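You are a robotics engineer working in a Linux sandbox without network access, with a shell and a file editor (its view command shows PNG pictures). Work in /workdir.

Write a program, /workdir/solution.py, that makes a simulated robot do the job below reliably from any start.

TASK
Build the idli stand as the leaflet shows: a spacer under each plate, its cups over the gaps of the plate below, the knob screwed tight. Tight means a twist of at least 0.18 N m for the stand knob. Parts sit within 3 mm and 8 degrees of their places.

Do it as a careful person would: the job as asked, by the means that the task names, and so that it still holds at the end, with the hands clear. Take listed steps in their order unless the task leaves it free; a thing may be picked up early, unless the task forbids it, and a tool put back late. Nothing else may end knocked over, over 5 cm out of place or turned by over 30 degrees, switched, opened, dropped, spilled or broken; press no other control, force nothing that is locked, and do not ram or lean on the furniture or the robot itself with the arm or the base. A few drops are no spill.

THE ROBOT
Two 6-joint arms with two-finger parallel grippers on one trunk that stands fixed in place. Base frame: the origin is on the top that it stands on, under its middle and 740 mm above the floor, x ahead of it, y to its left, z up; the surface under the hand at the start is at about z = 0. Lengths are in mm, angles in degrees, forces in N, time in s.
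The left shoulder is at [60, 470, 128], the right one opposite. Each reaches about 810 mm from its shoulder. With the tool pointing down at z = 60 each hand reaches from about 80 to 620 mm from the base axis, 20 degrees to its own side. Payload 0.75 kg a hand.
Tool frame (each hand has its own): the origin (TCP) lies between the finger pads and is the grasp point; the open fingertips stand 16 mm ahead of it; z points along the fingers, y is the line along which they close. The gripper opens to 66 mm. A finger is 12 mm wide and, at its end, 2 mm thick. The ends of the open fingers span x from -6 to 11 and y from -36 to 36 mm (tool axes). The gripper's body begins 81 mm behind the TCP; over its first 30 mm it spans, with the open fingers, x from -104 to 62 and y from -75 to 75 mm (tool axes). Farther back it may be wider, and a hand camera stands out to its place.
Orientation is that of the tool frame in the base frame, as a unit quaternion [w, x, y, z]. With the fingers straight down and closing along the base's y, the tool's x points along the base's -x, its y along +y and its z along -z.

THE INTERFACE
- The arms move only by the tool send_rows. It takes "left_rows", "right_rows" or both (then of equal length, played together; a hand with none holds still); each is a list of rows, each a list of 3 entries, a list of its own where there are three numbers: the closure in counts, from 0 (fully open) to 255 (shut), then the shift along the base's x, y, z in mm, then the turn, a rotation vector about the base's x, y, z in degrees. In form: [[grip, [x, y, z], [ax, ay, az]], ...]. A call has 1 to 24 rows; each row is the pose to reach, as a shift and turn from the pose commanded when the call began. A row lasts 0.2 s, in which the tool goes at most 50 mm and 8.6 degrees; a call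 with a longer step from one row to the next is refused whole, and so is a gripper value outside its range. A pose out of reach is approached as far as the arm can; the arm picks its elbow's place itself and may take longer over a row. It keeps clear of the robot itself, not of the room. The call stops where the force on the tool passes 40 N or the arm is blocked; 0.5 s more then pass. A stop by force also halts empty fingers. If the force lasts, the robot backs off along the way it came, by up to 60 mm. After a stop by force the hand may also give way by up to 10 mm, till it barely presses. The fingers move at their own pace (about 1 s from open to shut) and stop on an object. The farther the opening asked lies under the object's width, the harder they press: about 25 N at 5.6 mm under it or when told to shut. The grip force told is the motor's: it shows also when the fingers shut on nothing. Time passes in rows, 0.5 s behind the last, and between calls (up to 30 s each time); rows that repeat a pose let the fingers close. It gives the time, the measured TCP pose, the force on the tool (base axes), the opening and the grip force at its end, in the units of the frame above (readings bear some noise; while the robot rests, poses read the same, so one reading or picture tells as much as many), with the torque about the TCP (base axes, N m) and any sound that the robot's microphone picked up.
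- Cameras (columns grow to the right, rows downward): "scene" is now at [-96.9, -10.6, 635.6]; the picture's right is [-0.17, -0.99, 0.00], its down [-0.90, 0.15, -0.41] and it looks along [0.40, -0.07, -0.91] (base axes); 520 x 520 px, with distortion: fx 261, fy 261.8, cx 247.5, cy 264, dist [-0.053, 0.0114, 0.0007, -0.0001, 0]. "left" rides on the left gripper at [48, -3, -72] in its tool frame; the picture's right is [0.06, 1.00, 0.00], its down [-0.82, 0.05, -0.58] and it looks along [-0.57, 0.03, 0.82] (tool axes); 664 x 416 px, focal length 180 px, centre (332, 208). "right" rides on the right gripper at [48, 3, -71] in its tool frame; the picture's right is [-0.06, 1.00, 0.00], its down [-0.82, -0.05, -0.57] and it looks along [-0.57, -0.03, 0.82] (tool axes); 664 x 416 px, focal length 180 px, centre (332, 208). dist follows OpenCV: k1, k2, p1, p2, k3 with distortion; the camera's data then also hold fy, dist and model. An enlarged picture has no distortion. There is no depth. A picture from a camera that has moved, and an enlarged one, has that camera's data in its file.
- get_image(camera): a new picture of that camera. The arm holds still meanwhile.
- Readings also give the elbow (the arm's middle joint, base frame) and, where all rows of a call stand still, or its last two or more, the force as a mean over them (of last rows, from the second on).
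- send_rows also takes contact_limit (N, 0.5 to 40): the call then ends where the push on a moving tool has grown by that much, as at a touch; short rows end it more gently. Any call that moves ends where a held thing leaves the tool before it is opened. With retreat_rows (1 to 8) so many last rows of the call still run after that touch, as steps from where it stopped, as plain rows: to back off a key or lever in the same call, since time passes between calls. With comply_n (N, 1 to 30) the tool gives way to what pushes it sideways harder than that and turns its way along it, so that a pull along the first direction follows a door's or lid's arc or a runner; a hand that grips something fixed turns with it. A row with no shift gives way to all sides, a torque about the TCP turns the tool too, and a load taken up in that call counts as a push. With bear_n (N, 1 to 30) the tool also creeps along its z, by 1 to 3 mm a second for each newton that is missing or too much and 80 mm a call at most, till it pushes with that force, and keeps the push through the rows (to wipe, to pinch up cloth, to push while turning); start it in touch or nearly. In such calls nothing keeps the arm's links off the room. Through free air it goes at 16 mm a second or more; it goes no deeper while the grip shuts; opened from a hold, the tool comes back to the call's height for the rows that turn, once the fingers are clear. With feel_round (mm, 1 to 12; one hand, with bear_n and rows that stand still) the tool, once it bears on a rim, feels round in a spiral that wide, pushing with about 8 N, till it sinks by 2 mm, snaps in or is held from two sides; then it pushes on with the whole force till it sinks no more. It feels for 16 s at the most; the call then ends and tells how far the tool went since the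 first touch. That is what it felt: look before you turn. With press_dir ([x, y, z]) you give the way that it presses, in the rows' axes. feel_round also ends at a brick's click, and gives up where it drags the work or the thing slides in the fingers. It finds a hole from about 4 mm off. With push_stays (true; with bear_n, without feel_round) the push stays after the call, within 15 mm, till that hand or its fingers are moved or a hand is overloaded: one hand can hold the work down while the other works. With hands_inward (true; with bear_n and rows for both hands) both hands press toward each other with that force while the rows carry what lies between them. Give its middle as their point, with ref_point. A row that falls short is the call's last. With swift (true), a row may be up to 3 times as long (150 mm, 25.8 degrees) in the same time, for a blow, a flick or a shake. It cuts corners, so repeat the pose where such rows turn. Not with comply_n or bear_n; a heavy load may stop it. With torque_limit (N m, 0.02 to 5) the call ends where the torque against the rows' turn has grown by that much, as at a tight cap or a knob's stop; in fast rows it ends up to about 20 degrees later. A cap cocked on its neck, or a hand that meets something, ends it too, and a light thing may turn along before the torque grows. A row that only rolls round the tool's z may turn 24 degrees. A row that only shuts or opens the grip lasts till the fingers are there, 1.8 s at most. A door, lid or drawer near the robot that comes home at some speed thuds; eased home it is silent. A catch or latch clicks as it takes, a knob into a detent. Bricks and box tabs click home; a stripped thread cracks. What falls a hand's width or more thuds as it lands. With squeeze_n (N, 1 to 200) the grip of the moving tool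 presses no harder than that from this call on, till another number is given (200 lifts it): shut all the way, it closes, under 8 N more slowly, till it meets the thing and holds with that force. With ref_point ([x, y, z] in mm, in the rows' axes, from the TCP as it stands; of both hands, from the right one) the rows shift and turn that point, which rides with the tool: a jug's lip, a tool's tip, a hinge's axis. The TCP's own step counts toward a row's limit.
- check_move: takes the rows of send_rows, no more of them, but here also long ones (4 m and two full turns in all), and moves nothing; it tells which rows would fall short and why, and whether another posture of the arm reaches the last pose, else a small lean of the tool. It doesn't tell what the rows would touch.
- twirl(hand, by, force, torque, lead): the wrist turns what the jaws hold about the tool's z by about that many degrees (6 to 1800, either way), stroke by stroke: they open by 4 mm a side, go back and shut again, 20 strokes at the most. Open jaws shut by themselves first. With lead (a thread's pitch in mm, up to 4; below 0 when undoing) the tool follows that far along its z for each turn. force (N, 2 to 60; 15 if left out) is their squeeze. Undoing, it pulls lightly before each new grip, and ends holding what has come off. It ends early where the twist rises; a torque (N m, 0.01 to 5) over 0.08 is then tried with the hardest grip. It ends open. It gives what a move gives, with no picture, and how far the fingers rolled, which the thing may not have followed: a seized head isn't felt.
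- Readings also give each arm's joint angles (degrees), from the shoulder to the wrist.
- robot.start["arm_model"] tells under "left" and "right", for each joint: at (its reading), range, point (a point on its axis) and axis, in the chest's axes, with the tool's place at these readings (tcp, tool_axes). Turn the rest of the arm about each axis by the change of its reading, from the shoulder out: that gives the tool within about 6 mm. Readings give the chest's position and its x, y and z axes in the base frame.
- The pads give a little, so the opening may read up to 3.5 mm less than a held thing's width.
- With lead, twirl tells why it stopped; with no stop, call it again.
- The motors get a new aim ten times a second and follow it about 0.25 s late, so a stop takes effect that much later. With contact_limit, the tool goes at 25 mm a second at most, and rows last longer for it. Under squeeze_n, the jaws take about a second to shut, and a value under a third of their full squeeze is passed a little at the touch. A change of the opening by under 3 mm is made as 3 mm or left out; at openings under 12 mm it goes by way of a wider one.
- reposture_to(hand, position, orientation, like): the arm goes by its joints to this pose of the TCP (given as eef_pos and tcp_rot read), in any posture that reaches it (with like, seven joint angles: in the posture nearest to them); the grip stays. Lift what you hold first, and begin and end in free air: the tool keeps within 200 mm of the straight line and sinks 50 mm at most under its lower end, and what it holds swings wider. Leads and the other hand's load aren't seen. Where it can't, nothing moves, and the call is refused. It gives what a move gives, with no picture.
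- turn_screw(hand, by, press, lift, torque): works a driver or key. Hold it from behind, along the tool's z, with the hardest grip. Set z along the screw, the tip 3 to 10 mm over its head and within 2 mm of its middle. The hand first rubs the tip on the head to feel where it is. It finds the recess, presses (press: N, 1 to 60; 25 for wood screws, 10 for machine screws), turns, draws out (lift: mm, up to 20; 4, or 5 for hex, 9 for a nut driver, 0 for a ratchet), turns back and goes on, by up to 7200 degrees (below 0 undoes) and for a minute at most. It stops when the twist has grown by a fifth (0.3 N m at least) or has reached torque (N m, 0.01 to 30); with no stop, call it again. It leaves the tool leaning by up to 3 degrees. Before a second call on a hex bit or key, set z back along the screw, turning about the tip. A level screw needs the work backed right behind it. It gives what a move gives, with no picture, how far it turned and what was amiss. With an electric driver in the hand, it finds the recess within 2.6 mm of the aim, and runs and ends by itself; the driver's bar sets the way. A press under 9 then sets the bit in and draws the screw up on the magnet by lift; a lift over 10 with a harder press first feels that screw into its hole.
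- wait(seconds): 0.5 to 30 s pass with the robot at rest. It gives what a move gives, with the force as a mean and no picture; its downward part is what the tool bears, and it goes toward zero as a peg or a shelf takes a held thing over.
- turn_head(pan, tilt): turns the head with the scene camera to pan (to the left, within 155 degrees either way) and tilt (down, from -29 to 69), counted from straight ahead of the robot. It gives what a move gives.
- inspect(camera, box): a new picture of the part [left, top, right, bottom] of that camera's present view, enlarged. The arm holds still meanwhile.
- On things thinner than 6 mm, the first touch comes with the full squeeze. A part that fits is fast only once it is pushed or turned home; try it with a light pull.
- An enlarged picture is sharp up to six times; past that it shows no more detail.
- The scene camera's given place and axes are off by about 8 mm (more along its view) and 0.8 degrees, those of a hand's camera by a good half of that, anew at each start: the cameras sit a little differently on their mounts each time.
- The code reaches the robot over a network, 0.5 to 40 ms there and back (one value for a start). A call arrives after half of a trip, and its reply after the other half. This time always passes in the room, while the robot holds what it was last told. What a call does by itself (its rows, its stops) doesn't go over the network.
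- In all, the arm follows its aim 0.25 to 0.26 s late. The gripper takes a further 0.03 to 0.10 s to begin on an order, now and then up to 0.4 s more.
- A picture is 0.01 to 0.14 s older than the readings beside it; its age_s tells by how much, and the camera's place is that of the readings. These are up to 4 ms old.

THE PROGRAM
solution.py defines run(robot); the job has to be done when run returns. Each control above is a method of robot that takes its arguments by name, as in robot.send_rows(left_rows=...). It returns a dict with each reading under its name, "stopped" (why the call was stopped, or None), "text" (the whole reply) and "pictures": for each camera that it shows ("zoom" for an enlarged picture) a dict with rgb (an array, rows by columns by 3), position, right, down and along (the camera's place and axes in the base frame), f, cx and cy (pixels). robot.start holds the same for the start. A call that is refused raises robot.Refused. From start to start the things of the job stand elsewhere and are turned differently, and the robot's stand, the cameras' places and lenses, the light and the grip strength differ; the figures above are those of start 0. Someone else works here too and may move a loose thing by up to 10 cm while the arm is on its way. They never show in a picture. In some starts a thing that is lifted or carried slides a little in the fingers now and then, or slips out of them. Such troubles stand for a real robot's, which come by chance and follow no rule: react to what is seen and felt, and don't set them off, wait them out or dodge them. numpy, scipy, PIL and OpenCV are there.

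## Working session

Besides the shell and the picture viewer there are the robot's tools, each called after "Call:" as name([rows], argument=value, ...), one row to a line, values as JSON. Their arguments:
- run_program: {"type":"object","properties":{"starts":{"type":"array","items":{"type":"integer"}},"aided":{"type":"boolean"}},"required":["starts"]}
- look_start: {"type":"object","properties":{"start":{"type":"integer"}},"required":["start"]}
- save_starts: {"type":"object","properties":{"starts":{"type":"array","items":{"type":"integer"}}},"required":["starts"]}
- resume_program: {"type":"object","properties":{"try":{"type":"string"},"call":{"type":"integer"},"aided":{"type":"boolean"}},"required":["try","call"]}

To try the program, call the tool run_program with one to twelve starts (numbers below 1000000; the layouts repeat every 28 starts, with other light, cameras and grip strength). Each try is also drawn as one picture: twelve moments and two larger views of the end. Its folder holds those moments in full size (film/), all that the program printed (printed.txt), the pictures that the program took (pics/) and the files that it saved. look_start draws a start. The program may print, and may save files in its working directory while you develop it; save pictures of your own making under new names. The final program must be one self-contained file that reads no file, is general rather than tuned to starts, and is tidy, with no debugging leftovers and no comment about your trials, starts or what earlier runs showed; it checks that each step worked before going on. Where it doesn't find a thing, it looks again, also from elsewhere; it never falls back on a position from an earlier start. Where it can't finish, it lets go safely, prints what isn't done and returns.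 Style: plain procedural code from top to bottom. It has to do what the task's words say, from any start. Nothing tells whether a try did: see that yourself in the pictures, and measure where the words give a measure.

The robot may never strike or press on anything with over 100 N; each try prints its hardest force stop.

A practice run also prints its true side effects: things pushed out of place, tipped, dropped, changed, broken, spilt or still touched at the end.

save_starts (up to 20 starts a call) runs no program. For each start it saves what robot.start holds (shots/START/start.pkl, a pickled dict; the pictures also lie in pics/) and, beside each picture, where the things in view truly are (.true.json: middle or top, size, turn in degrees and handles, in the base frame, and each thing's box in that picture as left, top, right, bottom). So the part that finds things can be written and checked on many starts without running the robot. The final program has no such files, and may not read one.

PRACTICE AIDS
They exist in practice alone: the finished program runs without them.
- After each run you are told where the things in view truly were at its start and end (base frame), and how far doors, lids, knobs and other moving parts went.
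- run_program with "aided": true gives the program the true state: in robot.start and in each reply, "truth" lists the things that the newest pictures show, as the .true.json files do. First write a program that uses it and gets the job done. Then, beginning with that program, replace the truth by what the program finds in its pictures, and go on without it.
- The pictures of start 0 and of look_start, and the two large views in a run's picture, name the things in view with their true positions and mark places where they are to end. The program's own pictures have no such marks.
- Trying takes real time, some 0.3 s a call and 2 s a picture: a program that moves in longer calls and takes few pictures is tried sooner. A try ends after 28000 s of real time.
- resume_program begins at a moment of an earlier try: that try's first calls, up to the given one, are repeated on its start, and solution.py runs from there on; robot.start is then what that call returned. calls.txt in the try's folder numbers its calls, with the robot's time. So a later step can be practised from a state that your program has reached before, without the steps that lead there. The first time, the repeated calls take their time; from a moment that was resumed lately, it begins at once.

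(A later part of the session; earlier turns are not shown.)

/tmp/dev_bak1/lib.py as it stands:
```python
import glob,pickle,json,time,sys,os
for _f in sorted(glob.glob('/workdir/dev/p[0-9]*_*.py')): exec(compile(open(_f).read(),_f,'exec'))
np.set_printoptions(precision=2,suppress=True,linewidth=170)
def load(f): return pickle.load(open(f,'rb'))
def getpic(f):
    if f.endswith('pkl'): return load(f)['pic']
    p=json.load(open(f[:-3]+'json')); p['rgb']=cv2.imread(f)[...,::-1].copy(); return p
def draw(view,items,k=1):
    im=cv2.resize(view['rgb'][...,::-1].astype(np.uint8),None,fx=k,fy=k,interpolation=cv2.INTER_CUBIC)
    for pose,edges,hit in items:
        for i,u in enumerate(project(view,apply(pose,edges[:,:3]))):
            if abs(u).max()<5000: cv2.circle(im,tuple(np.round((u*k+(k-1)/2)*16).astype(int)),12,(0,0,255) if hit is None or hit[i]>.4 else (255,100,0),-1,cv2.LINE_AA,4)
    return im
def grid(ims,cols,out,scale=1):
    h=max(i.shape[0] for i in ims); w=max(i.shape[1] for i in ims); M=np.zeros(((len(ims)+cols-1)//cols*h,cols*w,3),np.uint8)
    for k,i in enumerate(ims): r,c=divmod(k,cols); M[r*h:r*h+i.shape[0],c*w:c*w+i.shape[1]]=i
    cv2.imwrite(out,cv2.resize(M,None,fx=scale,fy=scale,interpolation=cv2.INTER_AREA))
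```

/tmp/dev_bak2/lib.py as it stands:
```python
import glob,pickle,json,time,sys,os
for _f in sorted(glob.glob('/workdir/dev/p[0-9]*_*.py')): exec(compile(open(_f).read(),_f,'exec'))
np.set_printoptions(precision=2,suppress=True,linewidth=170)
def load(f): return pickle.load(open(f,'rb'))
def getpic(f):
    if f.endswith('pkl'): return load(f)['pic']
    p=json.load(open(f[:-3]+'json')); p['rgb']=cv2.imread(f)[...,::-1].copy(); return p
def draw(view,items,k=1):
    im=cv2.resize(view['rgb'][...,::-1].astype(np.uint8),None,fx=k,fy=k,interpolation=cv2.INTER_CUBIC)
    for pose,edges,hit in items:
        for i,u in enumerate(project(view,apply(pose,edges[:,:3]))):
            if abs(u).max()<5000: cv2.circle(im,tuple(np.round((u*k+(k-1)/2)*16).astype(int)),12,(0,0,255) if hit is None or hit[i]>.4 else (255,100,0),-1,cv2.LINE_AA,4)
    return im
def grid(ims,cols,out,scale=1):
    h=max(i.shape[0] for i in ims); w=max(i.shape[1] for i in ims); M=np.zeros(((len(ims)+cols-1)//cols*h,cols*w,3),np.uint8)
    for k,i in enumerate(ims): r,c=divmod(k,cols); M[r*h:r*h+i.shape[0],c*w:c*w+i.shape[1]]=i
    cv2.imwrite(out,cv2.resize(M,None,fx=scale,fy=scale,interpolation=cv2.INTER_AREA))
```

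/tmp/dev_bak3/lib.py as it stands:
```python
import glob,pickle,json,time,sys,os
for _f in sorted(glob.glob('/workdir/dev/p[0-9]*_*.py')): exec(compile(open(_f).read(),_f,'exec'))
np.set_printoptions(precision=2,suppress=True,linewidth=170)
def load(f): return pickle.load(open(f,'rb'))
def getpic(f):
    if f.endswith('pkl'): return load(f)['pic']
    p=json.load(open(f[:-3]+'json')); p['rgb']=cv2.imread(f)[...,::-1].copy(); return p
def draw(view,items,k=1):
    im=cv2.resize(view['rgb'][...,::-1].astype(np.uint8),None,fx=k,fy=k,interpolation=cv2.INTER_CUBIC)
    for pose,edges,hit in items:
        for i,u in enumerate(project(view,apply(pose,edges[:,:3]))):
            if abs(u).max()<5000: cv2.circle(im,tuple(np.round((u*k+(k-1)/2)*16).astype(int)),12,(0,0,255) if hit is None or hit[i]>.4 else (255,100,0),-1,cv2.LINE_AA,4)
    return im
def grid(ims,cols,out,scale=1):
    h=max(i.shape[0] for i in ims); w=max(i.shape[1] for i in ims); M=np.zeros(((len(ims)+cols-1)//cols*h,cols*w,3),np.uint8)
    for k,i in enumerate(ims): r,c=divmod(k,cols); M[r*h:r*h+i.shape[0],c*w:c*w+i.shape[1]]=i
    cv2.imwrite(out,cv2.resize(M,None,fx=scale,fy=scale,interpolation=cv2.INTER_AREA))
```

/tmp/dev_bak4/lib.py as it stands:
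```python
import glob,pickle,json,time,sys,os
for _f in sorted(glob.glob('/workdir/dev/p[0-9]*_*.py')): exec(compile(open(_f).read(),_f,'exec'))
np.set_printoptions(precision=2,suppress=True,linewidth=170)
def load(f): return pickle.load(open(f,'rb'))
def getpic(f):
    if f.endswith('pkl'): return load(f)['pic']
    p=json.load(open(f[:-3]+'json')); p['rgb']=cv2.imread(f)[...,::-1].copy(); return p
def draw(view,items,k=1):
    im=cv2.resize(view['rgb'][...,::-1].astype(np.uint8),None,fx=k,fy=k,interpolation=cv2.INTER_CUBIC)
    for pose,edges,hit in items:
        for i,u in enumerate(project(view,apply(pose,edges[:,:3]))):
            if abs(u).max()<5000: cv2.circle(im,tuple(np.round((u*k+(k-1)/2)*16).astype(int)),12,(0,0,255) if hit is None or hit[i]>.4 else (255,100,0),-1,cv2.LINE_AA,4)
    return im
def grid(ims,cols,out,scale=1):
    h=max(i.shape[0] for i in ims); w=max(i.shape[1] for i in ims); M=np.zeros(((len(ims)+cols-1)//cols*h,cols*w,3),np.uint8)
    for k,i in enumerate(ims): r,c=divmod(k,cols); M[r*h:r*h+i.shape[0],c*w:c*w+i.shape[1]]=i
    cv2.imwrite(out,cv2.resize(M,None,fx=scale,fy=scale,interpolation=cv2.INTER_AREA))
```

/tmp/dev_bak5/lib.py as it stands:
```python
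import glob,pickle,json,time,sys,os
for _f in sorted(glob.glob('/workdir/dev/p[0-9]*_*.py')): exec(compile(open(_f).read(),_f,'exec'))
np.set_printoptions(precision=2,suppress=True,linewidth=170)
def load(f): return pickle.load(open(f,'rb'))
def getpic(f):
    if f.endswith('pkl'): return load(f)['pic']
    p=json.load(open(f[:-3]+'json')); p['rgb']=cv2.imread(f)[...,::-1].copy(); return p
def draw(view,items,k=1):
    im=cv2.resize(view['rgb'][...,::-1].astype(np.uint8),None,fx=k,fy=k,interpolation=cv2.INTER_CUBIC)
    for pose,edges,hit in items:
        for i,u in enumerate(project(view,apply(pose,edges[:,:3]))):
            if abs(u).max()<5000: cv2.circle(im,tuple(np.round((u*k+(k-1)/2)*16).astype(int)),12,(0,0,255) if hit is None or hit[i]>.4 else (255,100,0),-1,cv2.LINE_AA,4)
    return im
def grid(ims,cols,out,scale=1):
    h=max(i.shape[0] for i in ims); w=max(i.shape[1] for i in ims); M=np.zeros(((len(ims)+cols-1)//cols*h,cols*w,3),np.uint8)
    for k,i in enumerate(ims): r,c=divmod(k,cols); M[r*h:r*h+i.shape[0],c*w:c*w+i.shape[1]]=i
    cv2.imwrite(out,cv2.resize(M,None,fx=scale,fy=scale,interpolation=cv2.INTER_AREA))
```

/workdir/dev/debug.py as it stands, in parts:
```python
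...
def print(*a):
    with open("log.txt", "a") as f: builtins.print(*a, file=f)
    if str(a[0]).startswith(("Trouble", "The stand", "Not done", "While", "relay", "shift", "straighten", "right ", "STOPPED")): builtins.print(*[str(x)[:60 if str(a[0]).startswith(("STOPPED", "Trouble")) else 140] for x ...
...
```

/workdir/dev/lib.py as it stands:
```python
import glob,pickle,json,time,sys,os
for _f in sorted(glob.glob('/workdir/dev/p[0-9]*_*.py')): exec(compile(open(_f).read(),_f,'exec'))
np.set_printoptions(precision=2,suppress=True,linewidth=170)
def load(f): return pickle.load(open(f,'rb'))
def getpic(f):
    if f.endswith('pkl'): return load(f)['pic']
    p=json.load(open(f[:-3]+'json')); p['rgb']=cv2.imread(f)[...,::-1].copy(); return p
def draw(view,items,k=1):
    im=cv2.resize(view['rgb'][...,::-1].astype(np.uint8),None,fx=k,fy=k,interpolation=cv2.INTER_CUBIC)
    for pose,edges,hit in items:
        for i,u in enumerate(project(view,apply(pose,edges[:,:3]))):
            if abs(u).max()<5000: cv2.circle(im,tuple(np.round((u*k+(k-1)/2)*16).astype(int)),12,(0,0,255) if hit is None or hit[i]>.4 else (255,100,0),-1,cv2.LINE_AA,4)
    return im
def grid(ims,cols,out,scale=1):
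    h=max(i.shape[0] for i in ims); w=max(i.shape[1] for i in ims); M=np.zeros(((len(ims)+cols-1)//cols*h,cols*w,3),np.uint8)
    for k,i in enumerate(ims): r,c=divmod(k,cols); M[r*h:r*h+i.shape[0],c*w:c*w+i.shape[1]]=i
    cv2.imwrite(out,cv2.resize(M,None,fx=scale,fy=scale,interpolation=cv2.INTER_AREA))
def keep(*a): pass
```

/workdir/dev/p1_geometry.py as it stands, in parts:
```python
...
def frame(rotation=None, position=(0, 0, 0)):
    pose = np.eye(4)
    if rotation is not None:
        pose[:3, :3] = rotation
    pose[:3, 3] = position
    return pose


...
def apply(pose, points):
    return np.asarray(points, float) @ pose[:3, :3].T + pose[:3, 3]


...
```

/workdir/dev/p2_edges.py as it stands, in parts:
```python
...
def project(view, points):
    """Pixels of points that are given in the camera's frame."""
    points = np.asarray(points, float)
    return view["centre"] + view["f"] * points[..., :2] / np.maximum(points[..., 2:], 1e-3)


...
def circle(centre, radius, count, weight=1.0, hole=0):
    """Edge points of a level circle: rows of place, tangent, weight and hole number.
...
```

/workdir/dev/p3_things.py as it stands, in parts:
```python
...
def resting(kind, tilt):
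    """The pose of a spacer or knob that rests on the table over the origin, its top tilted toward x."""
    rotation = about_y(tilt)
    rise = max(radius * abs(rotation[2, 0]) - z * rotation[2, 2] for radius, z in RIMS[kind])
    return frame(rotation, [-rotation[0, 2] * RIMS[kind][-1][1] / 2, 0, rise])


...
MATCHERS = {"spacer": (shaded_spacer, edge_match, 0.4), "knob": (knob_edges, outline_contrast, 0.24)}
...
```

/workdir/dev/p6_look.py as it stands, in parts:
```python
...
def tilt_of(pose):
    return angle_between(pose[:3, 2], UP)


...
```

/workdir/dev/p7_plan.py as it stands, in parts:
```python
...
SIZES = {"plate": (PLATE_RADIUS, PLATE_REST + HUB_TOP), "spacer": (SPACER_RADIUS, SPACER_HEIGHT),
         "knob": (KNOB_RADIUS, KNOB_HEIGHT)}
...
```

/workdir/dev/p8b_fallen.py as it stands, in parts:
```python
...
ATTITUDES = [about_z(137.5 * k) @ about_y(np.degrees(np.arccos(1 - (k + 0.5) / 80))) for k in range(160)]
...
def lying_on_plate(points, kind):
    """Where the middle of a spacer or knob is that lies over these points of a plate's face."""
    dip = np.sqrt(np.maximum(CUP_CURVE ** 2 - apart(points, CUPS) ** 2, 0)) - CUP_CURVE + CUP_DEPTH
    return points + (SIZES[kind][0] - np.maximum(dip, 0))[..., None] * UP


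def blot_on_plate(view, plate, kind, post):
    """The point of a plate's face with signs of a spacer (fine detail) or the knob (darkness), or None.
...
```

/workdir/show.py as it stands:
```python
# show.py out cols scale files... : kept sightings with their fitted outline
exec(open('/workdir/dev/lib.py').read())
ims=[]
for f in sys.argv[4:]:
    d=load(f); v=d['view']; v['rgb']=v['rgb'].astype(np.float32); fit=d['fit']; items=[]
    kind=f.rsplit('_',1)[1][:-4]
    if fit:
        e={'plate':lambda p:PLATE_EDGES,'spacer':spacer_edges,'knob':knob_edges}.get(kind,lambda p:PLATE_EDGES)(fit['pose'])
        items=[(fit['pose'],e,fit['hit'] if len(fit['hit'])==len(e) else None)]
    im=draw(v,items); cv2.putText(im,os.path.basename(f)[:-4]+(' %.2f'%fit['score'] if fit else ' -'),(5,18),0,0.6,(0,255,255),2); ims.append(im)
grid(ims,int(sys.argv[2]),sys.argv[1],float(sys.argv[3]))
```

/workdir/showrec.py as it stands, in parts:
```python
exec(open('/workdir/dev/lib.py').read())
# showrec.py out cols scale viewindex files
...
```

```bash
cd /workdir && cat > /tmp/lg.sh <<'E'
#!/bin/bash
# lg.sh dir pattern lines
awk -v p="$2" '$0 ~ p {f=1} f' $1/log.txt | grep -vE "CHECKPOINT|slanted|caught\?|k[0-9]+_plate|settle|rests" | head -${3:-30} | sed -E 's/ \[\[[0-9. ,-]+\], \[[0-9. ,-]+\]\]$//; s/\.0([],])/\1/g' | cut -c1-190 | awk '{printf "%s | ", $0} END{print ""}' | sed 's/  */ /g'
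E
chmod +x /tmp/lg.sh; for s in 254 262 263 256; do echo == $s; /tmp/lg.sh runs/034_start$s "^shift knob" 22; done; echo == 260; /tmp/lg.sh runs/034_start260 "^shift spacer" 22;  echo == 253; /tmp/lg.sh runs/034_start253 "^right rescue" 75
```

```text
== 254
shift knob stand n 1 d 61 call 164 | survey [('p', [284, 238]), ('p', [437, -366]), ('s', [457, -136]), ('s', [282, 99])] | stand [306.3 -46.9 64.1] 40.6 0.01 10 0.66 | k086_spacer None | spacer shows 0.56 0.16 | askew -0.1 | survey [('p', [284, 238]), ('p', [437, -366]), ('s', [457, -136]), ('s', [282, 99])] | k089_knob None | elsewhere right [445. -63. 0.] [('p', [284, 238]), ('p', [437, -366]), ('s', [457, -136]), ('s', [282, 99])] | k090_knob None | k091_resting (np.float64(0.3), None) | elsewhere right [ 430. -300. 0.] [('p', [284, 238]), ('p', [437, -366]), ('s', [457, -136]), ('s', [282, 99]), ('k', [506, -177])] | k092_resting (np.float64(0.68), None) | examined spacer 90 [3. 2. 0.] 0 | right spacer left 37 360 -90 -16 [390. 120.] 43 7.8 | k093_resting (np.float64(0.71), None) | examined spacer 90 [ 0.5 -1. 0. ] 0 | k094_resting (np.float64(0.63), None) | examined spacer 90 [-0.5 0. 0. ] 0 | k095_resting (np.float64(0.69), None) | examined spacer 0 [1. 0. 0.] 0 | spacer right 8 0 60 2.0 t 269.5 call 224 | 
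== 262
shift knob stand n 3 d 57 call 379 | stand [193.5 -45. 132.1] 37.9 0.53 11 0.71 | k182_knob None | knob gap -2.5 0.12 | askew -9.1 | survey [] | k183_knob None | elsewhere right [332. -67. 0.] [] | k184_knob None | elsewhere right [ 430. -300. 0.] [] | k185_knob None | elsewhere right [ 260. -130. 0.] [] | k186_knob None | elsewhere right [ 110. -220. 0.] [] | k187_knob None | elsewhere left [332. -67. 0.] [] | k188_knob None | elsewhere left [430. 300. 0.] [] | k189_knob None | elsewhere left [260. 130. 0.] [] | k190_knob None | k191_resting (np.float64(0.26), None) | 
== 263
shift knob stand n 0 d 32 call 118 | survey [('p', [152, -198]), ('p', [280, 355]), ('p', [412, -192]), ('s', [449, 278]), ('s', [466, 127]), ('s', [424, 351])] | stand [272.3 48.9 29.6] 75.6 0.02 12 0.74 | k068_spacer None | spacer shows 0.54 -0.05 | survey [('p', [152, -198]), ('p', [280, 355]), ('p', [412, -192]), ('s', [466, 127]), ('s', [449, 278]), ('s', [424, 350])] | k072_knob None | elsewhere left [411. 68. 0.] [('p', [152, -198]), ('p', [280, 355]), ('p', [412, -192]), ('s', [466, 127]), ('s', [449, 278]), ('s', [424, 350])] | k073_knob None | elsewhere left [430. 300. 0.] [('p', [152, -198]), ('p', [280, 355]), ('p', [412, -192]), ('s', [466, 127]), ('s', [449, 278]), ('s', [424, 350])] | k074_knob None | elsewhere left [260. 130. 0.] [('p', [152, -198]), ('p', [280, 355]), ('p', [412, -192]), ('s', [466, 127]), ('s', [449, 278]), ('s', [424, 350])] | k075_knob None | elsewhere left [110. 220. 0.] [('p', [152, -198]), ('p', [280, 355]), ('p', [412, -192]), ('s', [466, 127]), ('s', [449, 278]), ('s', [424, 350])] | k076_knob None | elsewhere right [411. 68. 0.] [('p', [152, -198]), ('p', [280, 355]), ('p', [412, -192]), ('s', [466, 127]), ('s', [449, 278]), ('s', [424, 350])] | k077_knob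 None | elsewhere right [ 430. -300. 0.] [('p', [152, -198]), ('p', [280, 355]), ('p', [412, -192]), ('s', [466, 127]), ('s', [449, 278]), ('s', [424, 350])] | k078_knob None | elsewhere right [ 260. -130. 0.] [('p', [152, -198]), ('p', [280, 355]), ('p', [412, -192]), ('s', [466, 127]), ('s', [449, 278]), ('s', [424, 350])] | k079_knob None | k080_resting (np.float64(0.3), None) | 
== 256
shift knob stand n 2 d 45 call 322 | survey [('p', [89, 260]), ('s', [352, -159])] | stand [191. -76.9 98.5] 89.0 0.06 10 0.68 | k166_spacer None | spacer shows 0.58 0.02 | askew -0.2 | survey [('p', [89, 260]), ('s', [352, -159])] | k168_knob None | elsewhere right [ 326. -114. 0.] [('p', [89, 260]), ('s', [352, -159])] | k169_knob None | elsewhere right [ 430. -300. 0.] [('p', [89, 260]), ('s', [352, -159])] | k170_knob None | elsewhere right [ 260. -130. 0.] [('p', [89, 260]), ('s', [352, -159])] | k171_knob None | elsewhere right [ 110. -220. 0.] [('p', [89, 260]), ('s', [352, -159])] | k172_knob None | elsewhere left [ 326. -114. 0.] [('p', [89, 260]), ('s', [352, -159])] | k173_knob None | elsewhere left [430. 300. 0.] [('p', [89, 260]), ('s', [352, -159])] | k174_knob None | elsewhere left [260. 130. 0.] [('p', [89, 260]), ('s', [352, -159])] | k175_knob None | 
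== 260
shift spacer stand n 1 d 61 call 113 | survey [('p', [131, -259]), ('p', [384, -212]), ('k', [292, 217]), ('s', [257, 279])] | stand [185.7 6.9 63.5] 45.7 0.04 12 0.79 | k071_spacer None | spacer shows 0.59 0.04 | askew -0.4 | survey [('p', [131, -259]), ('p', [384, -212]), ('k', [292, 217]), ('s', [257, 279])] | k074_knob None | k075_resting None | k076_resting None | elsewhere left [326. 10. 0.] [('p', [131, -259]), ('p', [384, -212]), ('k', [292, 217]), ('s', [257, 279])] | k077_knob None | elsewhere left [430. 300. 0.] [('p', [131, -259]), ('p', [384, -212]), ('k', [292, 217]), ('s', [257, 279])] | k078_knob None | k079_resting None | elsewhere left [260. 130. 0.] [('p', [131, -259]), ('p', [384, -212]), ('k', [292, 217]), ('s', [257, 279])] | k080_knob None | elsewhere left [110. 220. 0.] [('p', [131, -259]), ('p', [384, -212]), ('k', [292, 217]), ('s', [257, 279])] | k081_knob None | k082_resting None | k083_resting None | elsewhere right [326. 10. 0.] [('p', [131, -259]), ('p', [384, -212]), ('k', [292, 217]), ('s', [257, 279])] | 
== 253
right rescue knob left 37 [203. 90. 36.] 0 3.8 [428. -37. 29.] 1.0 | host [ 0.9 1.6 0.1 0.2 -0.2 0.1] | host [ 0.2 0. -0.1 0. -0.3 0.3] | survey [('p', [140, -242]), ('p', [125, 283]), ('p', [421, -303]), ('k', [415, -38]), ('s', [287, 321]), ('s', [298, 262]), ('s', [465, -355])] | k095_resting (np.float64(0.65), None) | examined spacer 0 [ 0.5 1. -0. ] 0 | spacer left 0 -51 -69 0.0 t 261.3 call 218 | k096_spacer (0.58, None) | saw spacer [-0.32 0.23 1.82] 0.37 | k097_spacer (0.65, None) | saw spacer [-0.24 0.53 0.26] 0.09 | k098_spacer (0.6, None) | k099_spacer (0.6, None) | k100_spacer None | held spacer 16.4 [ 0.65 -1.05 1.78 -0.55 -0.06 -0. ] | rod [ 1.58 -0.84 0.12] 0.05 11 0.75 | fed 9 [-0.2 0.44 5.62 0. -0.14 0.14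] | fed 15 [-0.18 0.55 12.63 0.3 0.07 0.13] | k102_spacer (0.58, None) | k103_spacer (0.58, None) | k104_spacer (0.58, None) | held spacer 15.7 [-0.16 0.43 0. 1.2 0.37 -0. ] | down [-0.53 0.09 0.06 -0.18 -0.04 -0.06] | stand [222.8 44.2 29.8] 10.5 0.07 12 0.79 | k106_spacer None | spacer shows -0.05 0.55 | plate left -15 -61 -98 0.9 t 289.1 call 240 | saw plate [ 0.12 0.59 -0.31] 0.09 | saw plate [-0.04 -0.09 -0.15] 0.05 | held plate 19.9 [ 0.67 -0.19 1.25 -0.33 -0.03 3.79] | stand [222.2 44. 30.7] 10.5 0.04 12 0.78 | held plate 19.9 [-0.01 0.03 0.03 -0.01 -0.03 -0.01] | scene-arm [-0.45 -0.05 0.43 -0.08 0.24 0.02] 6 0.51 | fed 9 [-0.57 0.37 10.38 -0.16 -0.04 -0.05] | held plate 19.9 [-0. 0.01 0.02 -0.05 -0.01 0.01] | down [-0.79 1.31 -1.03 0.08 -0.03 0.05] | stand [223. 43.1 64.8] 55.5 2.56 10 0.69 | k121_spacer None | spacer shows 0.48 0.01 | askew 0.0 | k122_resting (np.float64(0.66), None) | examined spacer 0 [-0. 1. -0.] 0 | spacer left 0 -33 -69 0.0 t 323.4 call 265 | k123_spacer (0.55, None) | saw spacer [-0.2 0.07 1.6 ] 0.45 | k124_spacer (0.67, None) | saw spacer [-0.57 0.29 0.03] 0.22 | k125_spacer (0.58, None) | k126_spacer (0.59, None) | k127_spacer None | held spacer 15.7 [ 0.29 -1.24 1.72 -1.63 -0.46 -0. ] | rod [-0.27 -3.93 -0.45] 2.7 9 0.64 | fed 9 [-1.31 0.05 0.91 0.97 0.35 0.14] | k129_spacer (0.56, None) | k130_spacer (0.56, None) | k131_spacer None | held spacer 15.7 [-0.12 0.43 0.32 3.16 1.06 0.01] | rod [-0.21 -3.84 -0.45] 2.87 9 0.65 | fed 9 [-0.61 0.15 0.9 1.08 0.46 -0.25] | k133_spacer (0.59, None) | k134_spacer (0.59, None) | k135_spacer None | held spacer 15.7 [-0.15 0.41 0.4 3.11 1.17 -0. ] | rod [-0.62 -4.52 -0.61] 3.01 9 0.63 | fed 9 [-0.89 0.5 0.71 1.14 0.55 -0.02] | k137_spacer (0.62, None) | k138_spacer (0.61, None) | k139_spacer None | held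 spacer 15.7 [-0.17 0.33 0.3 2.58 1.32 0.01] | rod [-0.69 -5.06 -0.22] 3.44 9 0.61 | fed 9 [-0.25 1.26 0.97 0.88 0.24 -0.23] | k141_spacer (0.63, None) | k142_spacer (0.62, None) | k143_spacer None | held spacer 15.7 [-0.07 0.22 0.17 1.85 0.65 -0. ] | 
```

```bash
cd /workdir && for s in 260 258 252; do echo == $s; grep -E "blot|^right rescue|^shift|^Trouble|host|STOPPED" runs/034_start$s/log.txt | cut -c1-90 | head -40 | tr '\n' '|'; echo; done; for s in 254 262 263 256 253 258 252; do echo == $s; grep -B1 -E "^elsewhere" runs/034_start$s/log.txt | grep -E "resting \(" | head -4 | tr '\n' '|'; done
python3 - <<'E'
exec(open('/workdir/dev/lib.py').read())
import builtins
ims=[]
for s in (254,262,263,256,253,258,252,260):
    L=open(f'runs/034_start{s}/log.txt').read().split('\n'); n=0
    for i,l in enumerate(L):
        if '_resting (' in l and any(x.startswith('elsewhere') for x in L[i+1:i+6]) and not any('examined' in x for x in L[i+1:i+2]) and n<2:
            n+=1
            d=load(f'runs/034_start{s}/{l.split()[0]}.pkl'); v=d['view']; v['rgb']=v['rgb'].astype(np.float32); f=d['fit']; kind=d['search']['kind']
            pose=f['pose']@resting(kind,f['tilt']); im=draw(v,[(pose,MATCHERS[kind][0](pose),None)],1)
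            cv2.putText(im,f"{s} {kind} {f['score']:.2f} {d['guess'][:2,3].round()}",(5,30),0,0.9,(0,255,255),2); ims.append(im)
grid(ims,4,'/tmp/o.png',0.55)
E
```

```text
== 260
shift spacer stand n 1 d 61 call 113|Trouble the knob isn't where it was seen|Trouble: no spacer was found within reach|Trouble: no spacer was found within reach|Trouble: no spacer was found within reach|Trouble: no spacer was found within reach|Trouble: no spacer was found within reach|Trouble: no spacer was found within reach|Trouble: no spacer was found within reach|Trouble: no spacer was found within reach|Trouble: no spacer was found within reach|Trouble: no spacer was found within reach|Trouble: no spacer was found within reach|Trouble: no spacer was found within reach|
== 258
Trouble the spacer isn't where it was seen|shift spacer plate n 2 d 45 call 208|Trouble the spacer isn't where it was seen|Trouble the spacer isn't where it was seen|Trouble the spacer isn't where it was seen|Trouble the spacer isn't where it was seen|Trouble the spacer isn't where it was seen|Trouble the spacer isn't where it was seen|shift knob stand n 3 d 26 call 505|  blot spacer 0.45|right rescue spacer left -30 [263. -17. 102.] 0 2.9 [318. 157.  19.] 1.5|  host [ 0.5 -0.1  1.6 -0.1 -0.2 -0. ]|  host [ 0.4  0.2  0.9 -2.5  4.3 -0. ]|STOPPED stopped in row 6 (left hand): the force on the tool passed its limit a [282. -12. |Trouble: the left arm was stopped: stopped in row 6 (left hand): the force on the tool pas|  blot spacer 0.46|right rescue spacer left -22 [266. -11. 104.] 0 2.5 [355. 155.  20.] 1.4|  host [ 0.2  0.1  1.6 -0.2 -0.1 -0.1]|  host [ 0.2 -0.1  0.3 -0.   0.1  0.2]|shift right 0 59 [  31. -177.    0.] 0.0|  blot spacer 0.15|  blot spacer 0.47|right rescue spacer left -8 [183. 236.  21.] 0 0.2 [272.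  35.  22.] 0.8|  host [ 0.7  0.3  0.4  0.1 -0.   0.2]|  host [ 0.5 -0.3 -0.  -0.1  0.   0.2]|
== 252
shift spacer stand n 2 d 44 call 166|Trouble no spacer was found within reach|Trouble the spacer isn't where it was seen|Trouble no spacer was found within reach|Trouble no spacer was found within reach|  blot spacer 0.47|right rescue spacer left 30 [198.  -7.  95.] 0 1.5 [269.  82.  23.] 1.1|  host [-1.1 -0.6  0.4 -0.5 -0.   0. ]|  host [-0.2  0.  -0.3  0.3  0.1 -0. ]|shift knob stand n 3 d 38 call 566|  blot knob 0.63|right rescue knob right -15 [218. -35. 139.] 0 0.7 [ 354. -155.   28.] 1.4|  host [ 0.2 -0.1  0.7 -0.   0.2 -0.1]|  host [0.2 0.2 0.2 0.1 0.1 0.1]|STOPPED stopped in row 6 (right hand): the held thing left the tool; the comma [ 390. -204|Trouble: the right arm was stopped: stopped in row 6 (right hand): the held thing left the|
== 254
     k091_resting (np.float64(0.3), None)|     k154_resting (np.float64(0.31), None)|== 262
     k191_resting (np.float64(0.26), None)|     k203_resting (np.float64(0.24), None)|     k216_resting (np.float64(0.26), None)|     k228_resting (np.float64(0.27), None)|== 263
     k080_resting (np.float64(0.3), None)|== 256
     k176_resting (np.float64(0.3), None)|== 253
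     k055_resting (np.float64(0.55), None)|== 258
     k124_resting (np.float64(0.45), None)|     k146_resting (np.float64(0.45), None)|     k148_resting (np.float64(0.55), None)|     k170_resting (np.float64(0.47), None)|== 252
     k100_resting (np.float64(0.49), None)|     k136_resting (np.float64(0.43), None)|     k157_resting (np.float64(0.46), None)|     k182_resting (np.float64(0.43), None)|
```

View /tmp/o.png

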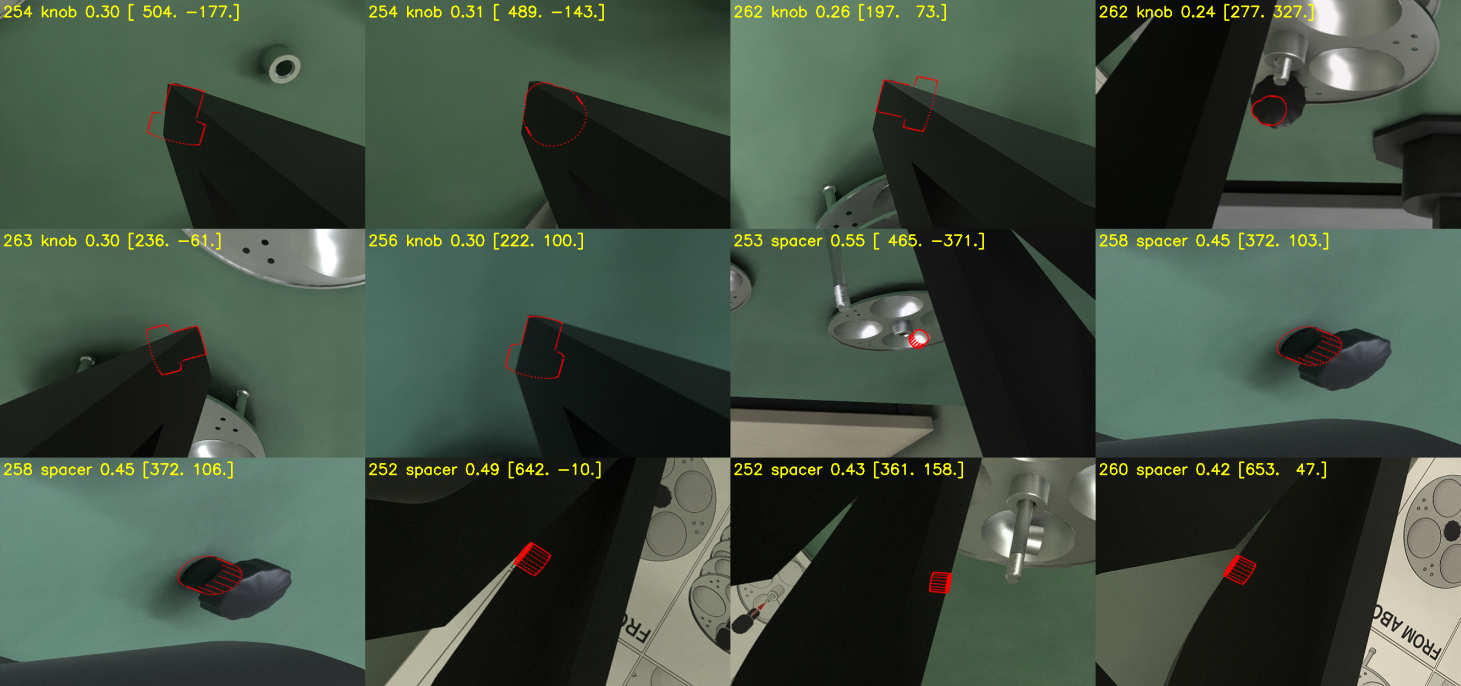

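```bash
cd /workdir && grep -n -A8 "right rescue spacer left -30" runs/034_start258/log.txt | cut -c1-200; ks=$(grep -A6 "right rescue spacer left -30" runs/034_start258/log.txt | grep -oE "k[0-9]+_plate" | head -2); k0=$(grep -B3 "right rescue spacer left -30" runs/034_start258/log.txt | grep -oE "k[0-9]+_plate" | tail -1);  python3 show.py /tmp/o.png 3 0.8 $(for k in $k0 $ks; do echo runs/034_start258/$k.pkl; done); grep -n "STOPPED" runs/034_start258/log.txt | cut -c1-250; grep -n -i -B1 -A1 "passed" runs/034_start258/calls.txt | cut -c1-300
```

```text
542:right rescue spacer left -30 [263. -17. 102.] 0 2.9 [318. 157.  19.] 1.5
543-     k278_plate (0.6, 8)
544-  host [ 0.5 -0.1  1.6 -0.1 -0.2 -0. ]
545-     k279_plate (0.61, 9)
546-  host [ 0.4  0.2  0.9 -2.5  4.3 -0. ]
547-STOPPED stopped in row 6 (left hand): the force on the tool passed its limit a [282. -12. 143.] None
548-Trouble: the left arm was stopped: stopped in row 6 (left hand): the force on the tool passed its limit at 41 N (the readings are from after the stop); the commanded pose is now the measured one
549-CHECKPOINT t570 call 570
550-     k280_plate (0.73, 11)
547:STOPPED stopped in row 6 (left hand): the force on the tool passed its limit a [282. -12. 143.] None
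```

View /tmp/o.png

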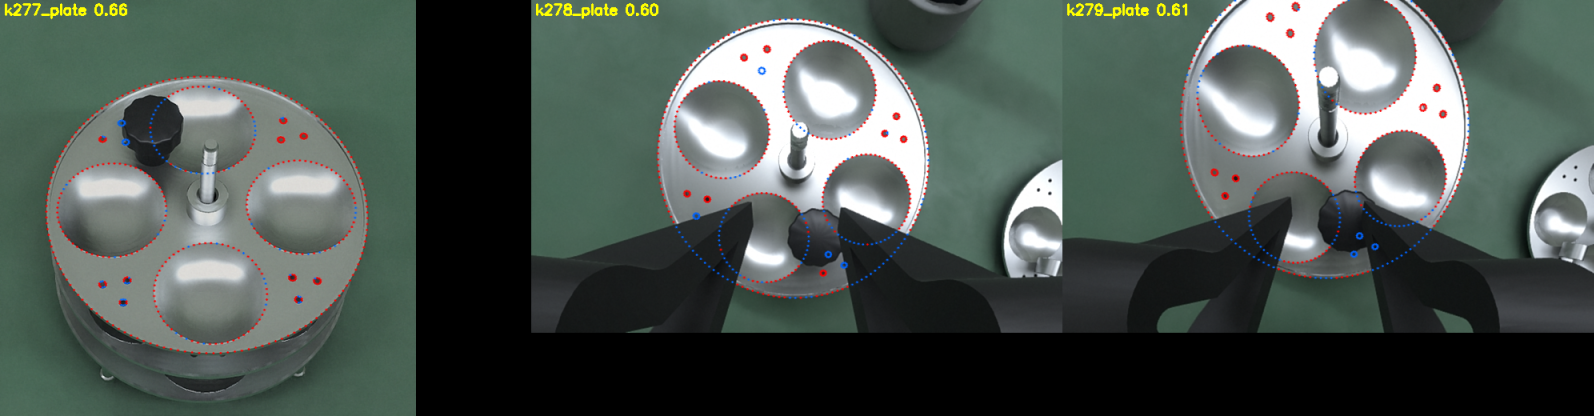

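```bash
cd /workdir && cat > /tmp/t8.py <<'E'
exec(open('/workdir/dev/lib.py').read())
import builtins,random
src=open('/workdir/dev/p8b_fallen.py').read()
def one(f):
    d=load(f); v=d['view']; fit=d['fit']
    if not fit or v['pose'][2,3]<550 or fit['holes']<6 or d['search'].get('spread',12)!=12: return None
    pl=v['pose']@fit['pose']
    if pl[2,3]>140 or tilt_of(pl)>3: return None
    v['rgb']=v['rgb'].astype(np.float32); out=[]
    globals()['print']=lambda *a: out.append(float(a[2]))
    for kind in ('knob','spacer'): blot_on_plate(v,fit['pose'],kind,159-pl[2,3] if pl[2,3]>20 else 0)
    return f,round(pl[2,3]),out[0],out[1]
fs=sorted(glob.glob('runs/026*/k*_plate.pkl')+glob.glob('runs/030*/k*_plate.pkl')+glob.glob('runs/027*/k*_plate.pkl'))
from multiprocessing import Pool
cv2.setNumThreads(1)
with Pool(2) as p: R=[r for r in p.map(one,fs,20) if r]
pickle.dump(R,open('/tmp/absent.pkl','wb'))
A=np.array([r[1:] for r in R]); builtins.print(len(A))
for lo,hi in ((0,20),(20,40),(50,70),(90,110),(120,140)):
    m=(A[:,0]>lo)&(A[:,0]<hi); builtins.print(lo,m.sum(),np.percentile(A[m,1],[50,90,99,100]),np.percentile(A[m,2],[50,90,99,100]))
builtins.print([ (r[0][5:],r[1],r[2]) for r in sorted(R,key=lambda r:-r[2]) if r[1]<120][:10]); builtins.print([(r[0][5:],r[1],r[3]) for r in sorted(R,key=lambda r:-r[3]) if r[1]<120][:10])
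E
time python3 /tmp/t8.py
```

```text
580
0 154 [0.16 0.24 0.42 0.43] [0.19 0.22 0.25 0.37]
20 86 [0.17 0.25 0.28 0.28] [0.18 0.2  0.21 0.23]
50 114 [0.17 0.23 0.38 0.38] [0.17 0.19 0.2  0.2 ]
90 123 [0.18 0.31 0.38 0.38] [0.17 0.18 0.2  0.2 ]
120 103 [0.55 0.58 0.59 0.59] [0.33 0.42 0.5  0.5 ]
[('027_start144/k005_plate.pkl', 12, 0.4300000071525574), ('026_start32/k005_plate.pkl', 12, 0.41999998688697815), ('026_start32/k031_plate.pkl', 12, 0.41999998688697815), ('030_start200/k005_plate.pkl', 12, 0.38999998569488525), ('026_start115/k051_plate.pkl', 65, 0.3799999952316284), ('026_start115/k062_plate.pkl', 64, 0.3799999952316284), ('026_start115/k069_plate.pkl', 64, 0.3799999952316284), ('027_start141/k006_plate.pkl', 12, 0.3799999952316284), ('027_start143/k051_plate.pkl', 64, 0.3799999952316284), ('027_start143/k062_plate.pkl', 64, 0.3799999952316284)]
[('030_start199/k030_plate.pkl', 12, 0.3700000047683716), ('027_start146/k005_plate.pkl', 12, 0.25999999046325684), ('027_start144/k057_plate.pkl', 12, 0.25), ('027_start149/k038_plate.pkl', 12, 0.25), ('026_start32/k032_plate.pkl', 13, 0.23999999463558197), ('027_start145/k005_plate.pkl', 12, 0.23999999463558197), ('030_start203/k058_plate.pkl', 12, 0.23999999463558197), ('026_start57/k005_plate.pkl', 12, 0.23000000417232513), ('026_start61/k006_plate.pkl', 12, 0.23000000417232513), ('026_start90/k006_plate.pkl', 12, 0.23000000417232513)]
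real	1m19.593s
user	1m51.566s
sys	0m14.830s
```

```bash
cd /workdir && cat > /tmp/t9.py <<'E'
exec(open('/workdir/dev/lib.py').read())
import builtins
R=load('/tmp/absent.pkl'); items=[]; seen=set()
for r in sorted(R,key=lambda r:-r[2]):
    if r[1]<120 and r[2]>0.3 and (r[0].split('/')[1],r[1]) not in seen: seen.add((r[0].split('/')[1],r[1])); d=load(r[0]); items.append((r[0][9:-10],d['view'],d['fit']['pose']))
items=items[:13]
d=load('runs/030_start199/k030_plate.pkl'); items.append(('sp',d['view'],d['fit']['pose']))
for it in load('/tmp/strays.pkl'):
    w=it['views'][0]
    if it['kind']=='knob' and any('knob' in n for n,q in w['truth']): items.append(('T'+it['name'],w['view'],w['pose']))
d=load('runs/034_start258/k277_plate.pkl'); items.append(('T258',d['view'],d['fit']['pose']))
ims=[]
for name,view,plate in items:
    view['rgb']=view['rgb'].astype(np.float32); kind='knob'; out=[]
    globals()['print']=lambda *a: out.append(float(a[2]))
    point=blot_on_plate(view,plate,kind,0); s=0
    im=draw(view,[],1)
    if point is not None:
        model, measure, _ = MATCHERS[kind]; radius, height = SIZES[kind]
        middles = lying_on_plate(point + np.mgrid[-8:9, -8:9, 0:1].reshape(3, -1).T * radius / 9, kind)
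        s=max(measure(view, pose, model(pose)[::2], (middles - point) @ plate[:3, :3].T).max() for pose in [plate @ frame(a, point - a[:, 2] * height / 2) for a in ATTITUDES])
        cv2.circle(im,tuple(project(view,apply(plate,lying_on_plate(point,kind))).astype(int)),4,(0,0,255),-1)
    cv2.putText(im,f"{name} {out[0]:.2f} {s:.2f}",(5,35),0,1,(0,255,255),2); ims.append(im)
grid(ims,7,'/tmp/o.png',0.42)
E
python3 /tmp/t9.py
```

```text
(no output)
```

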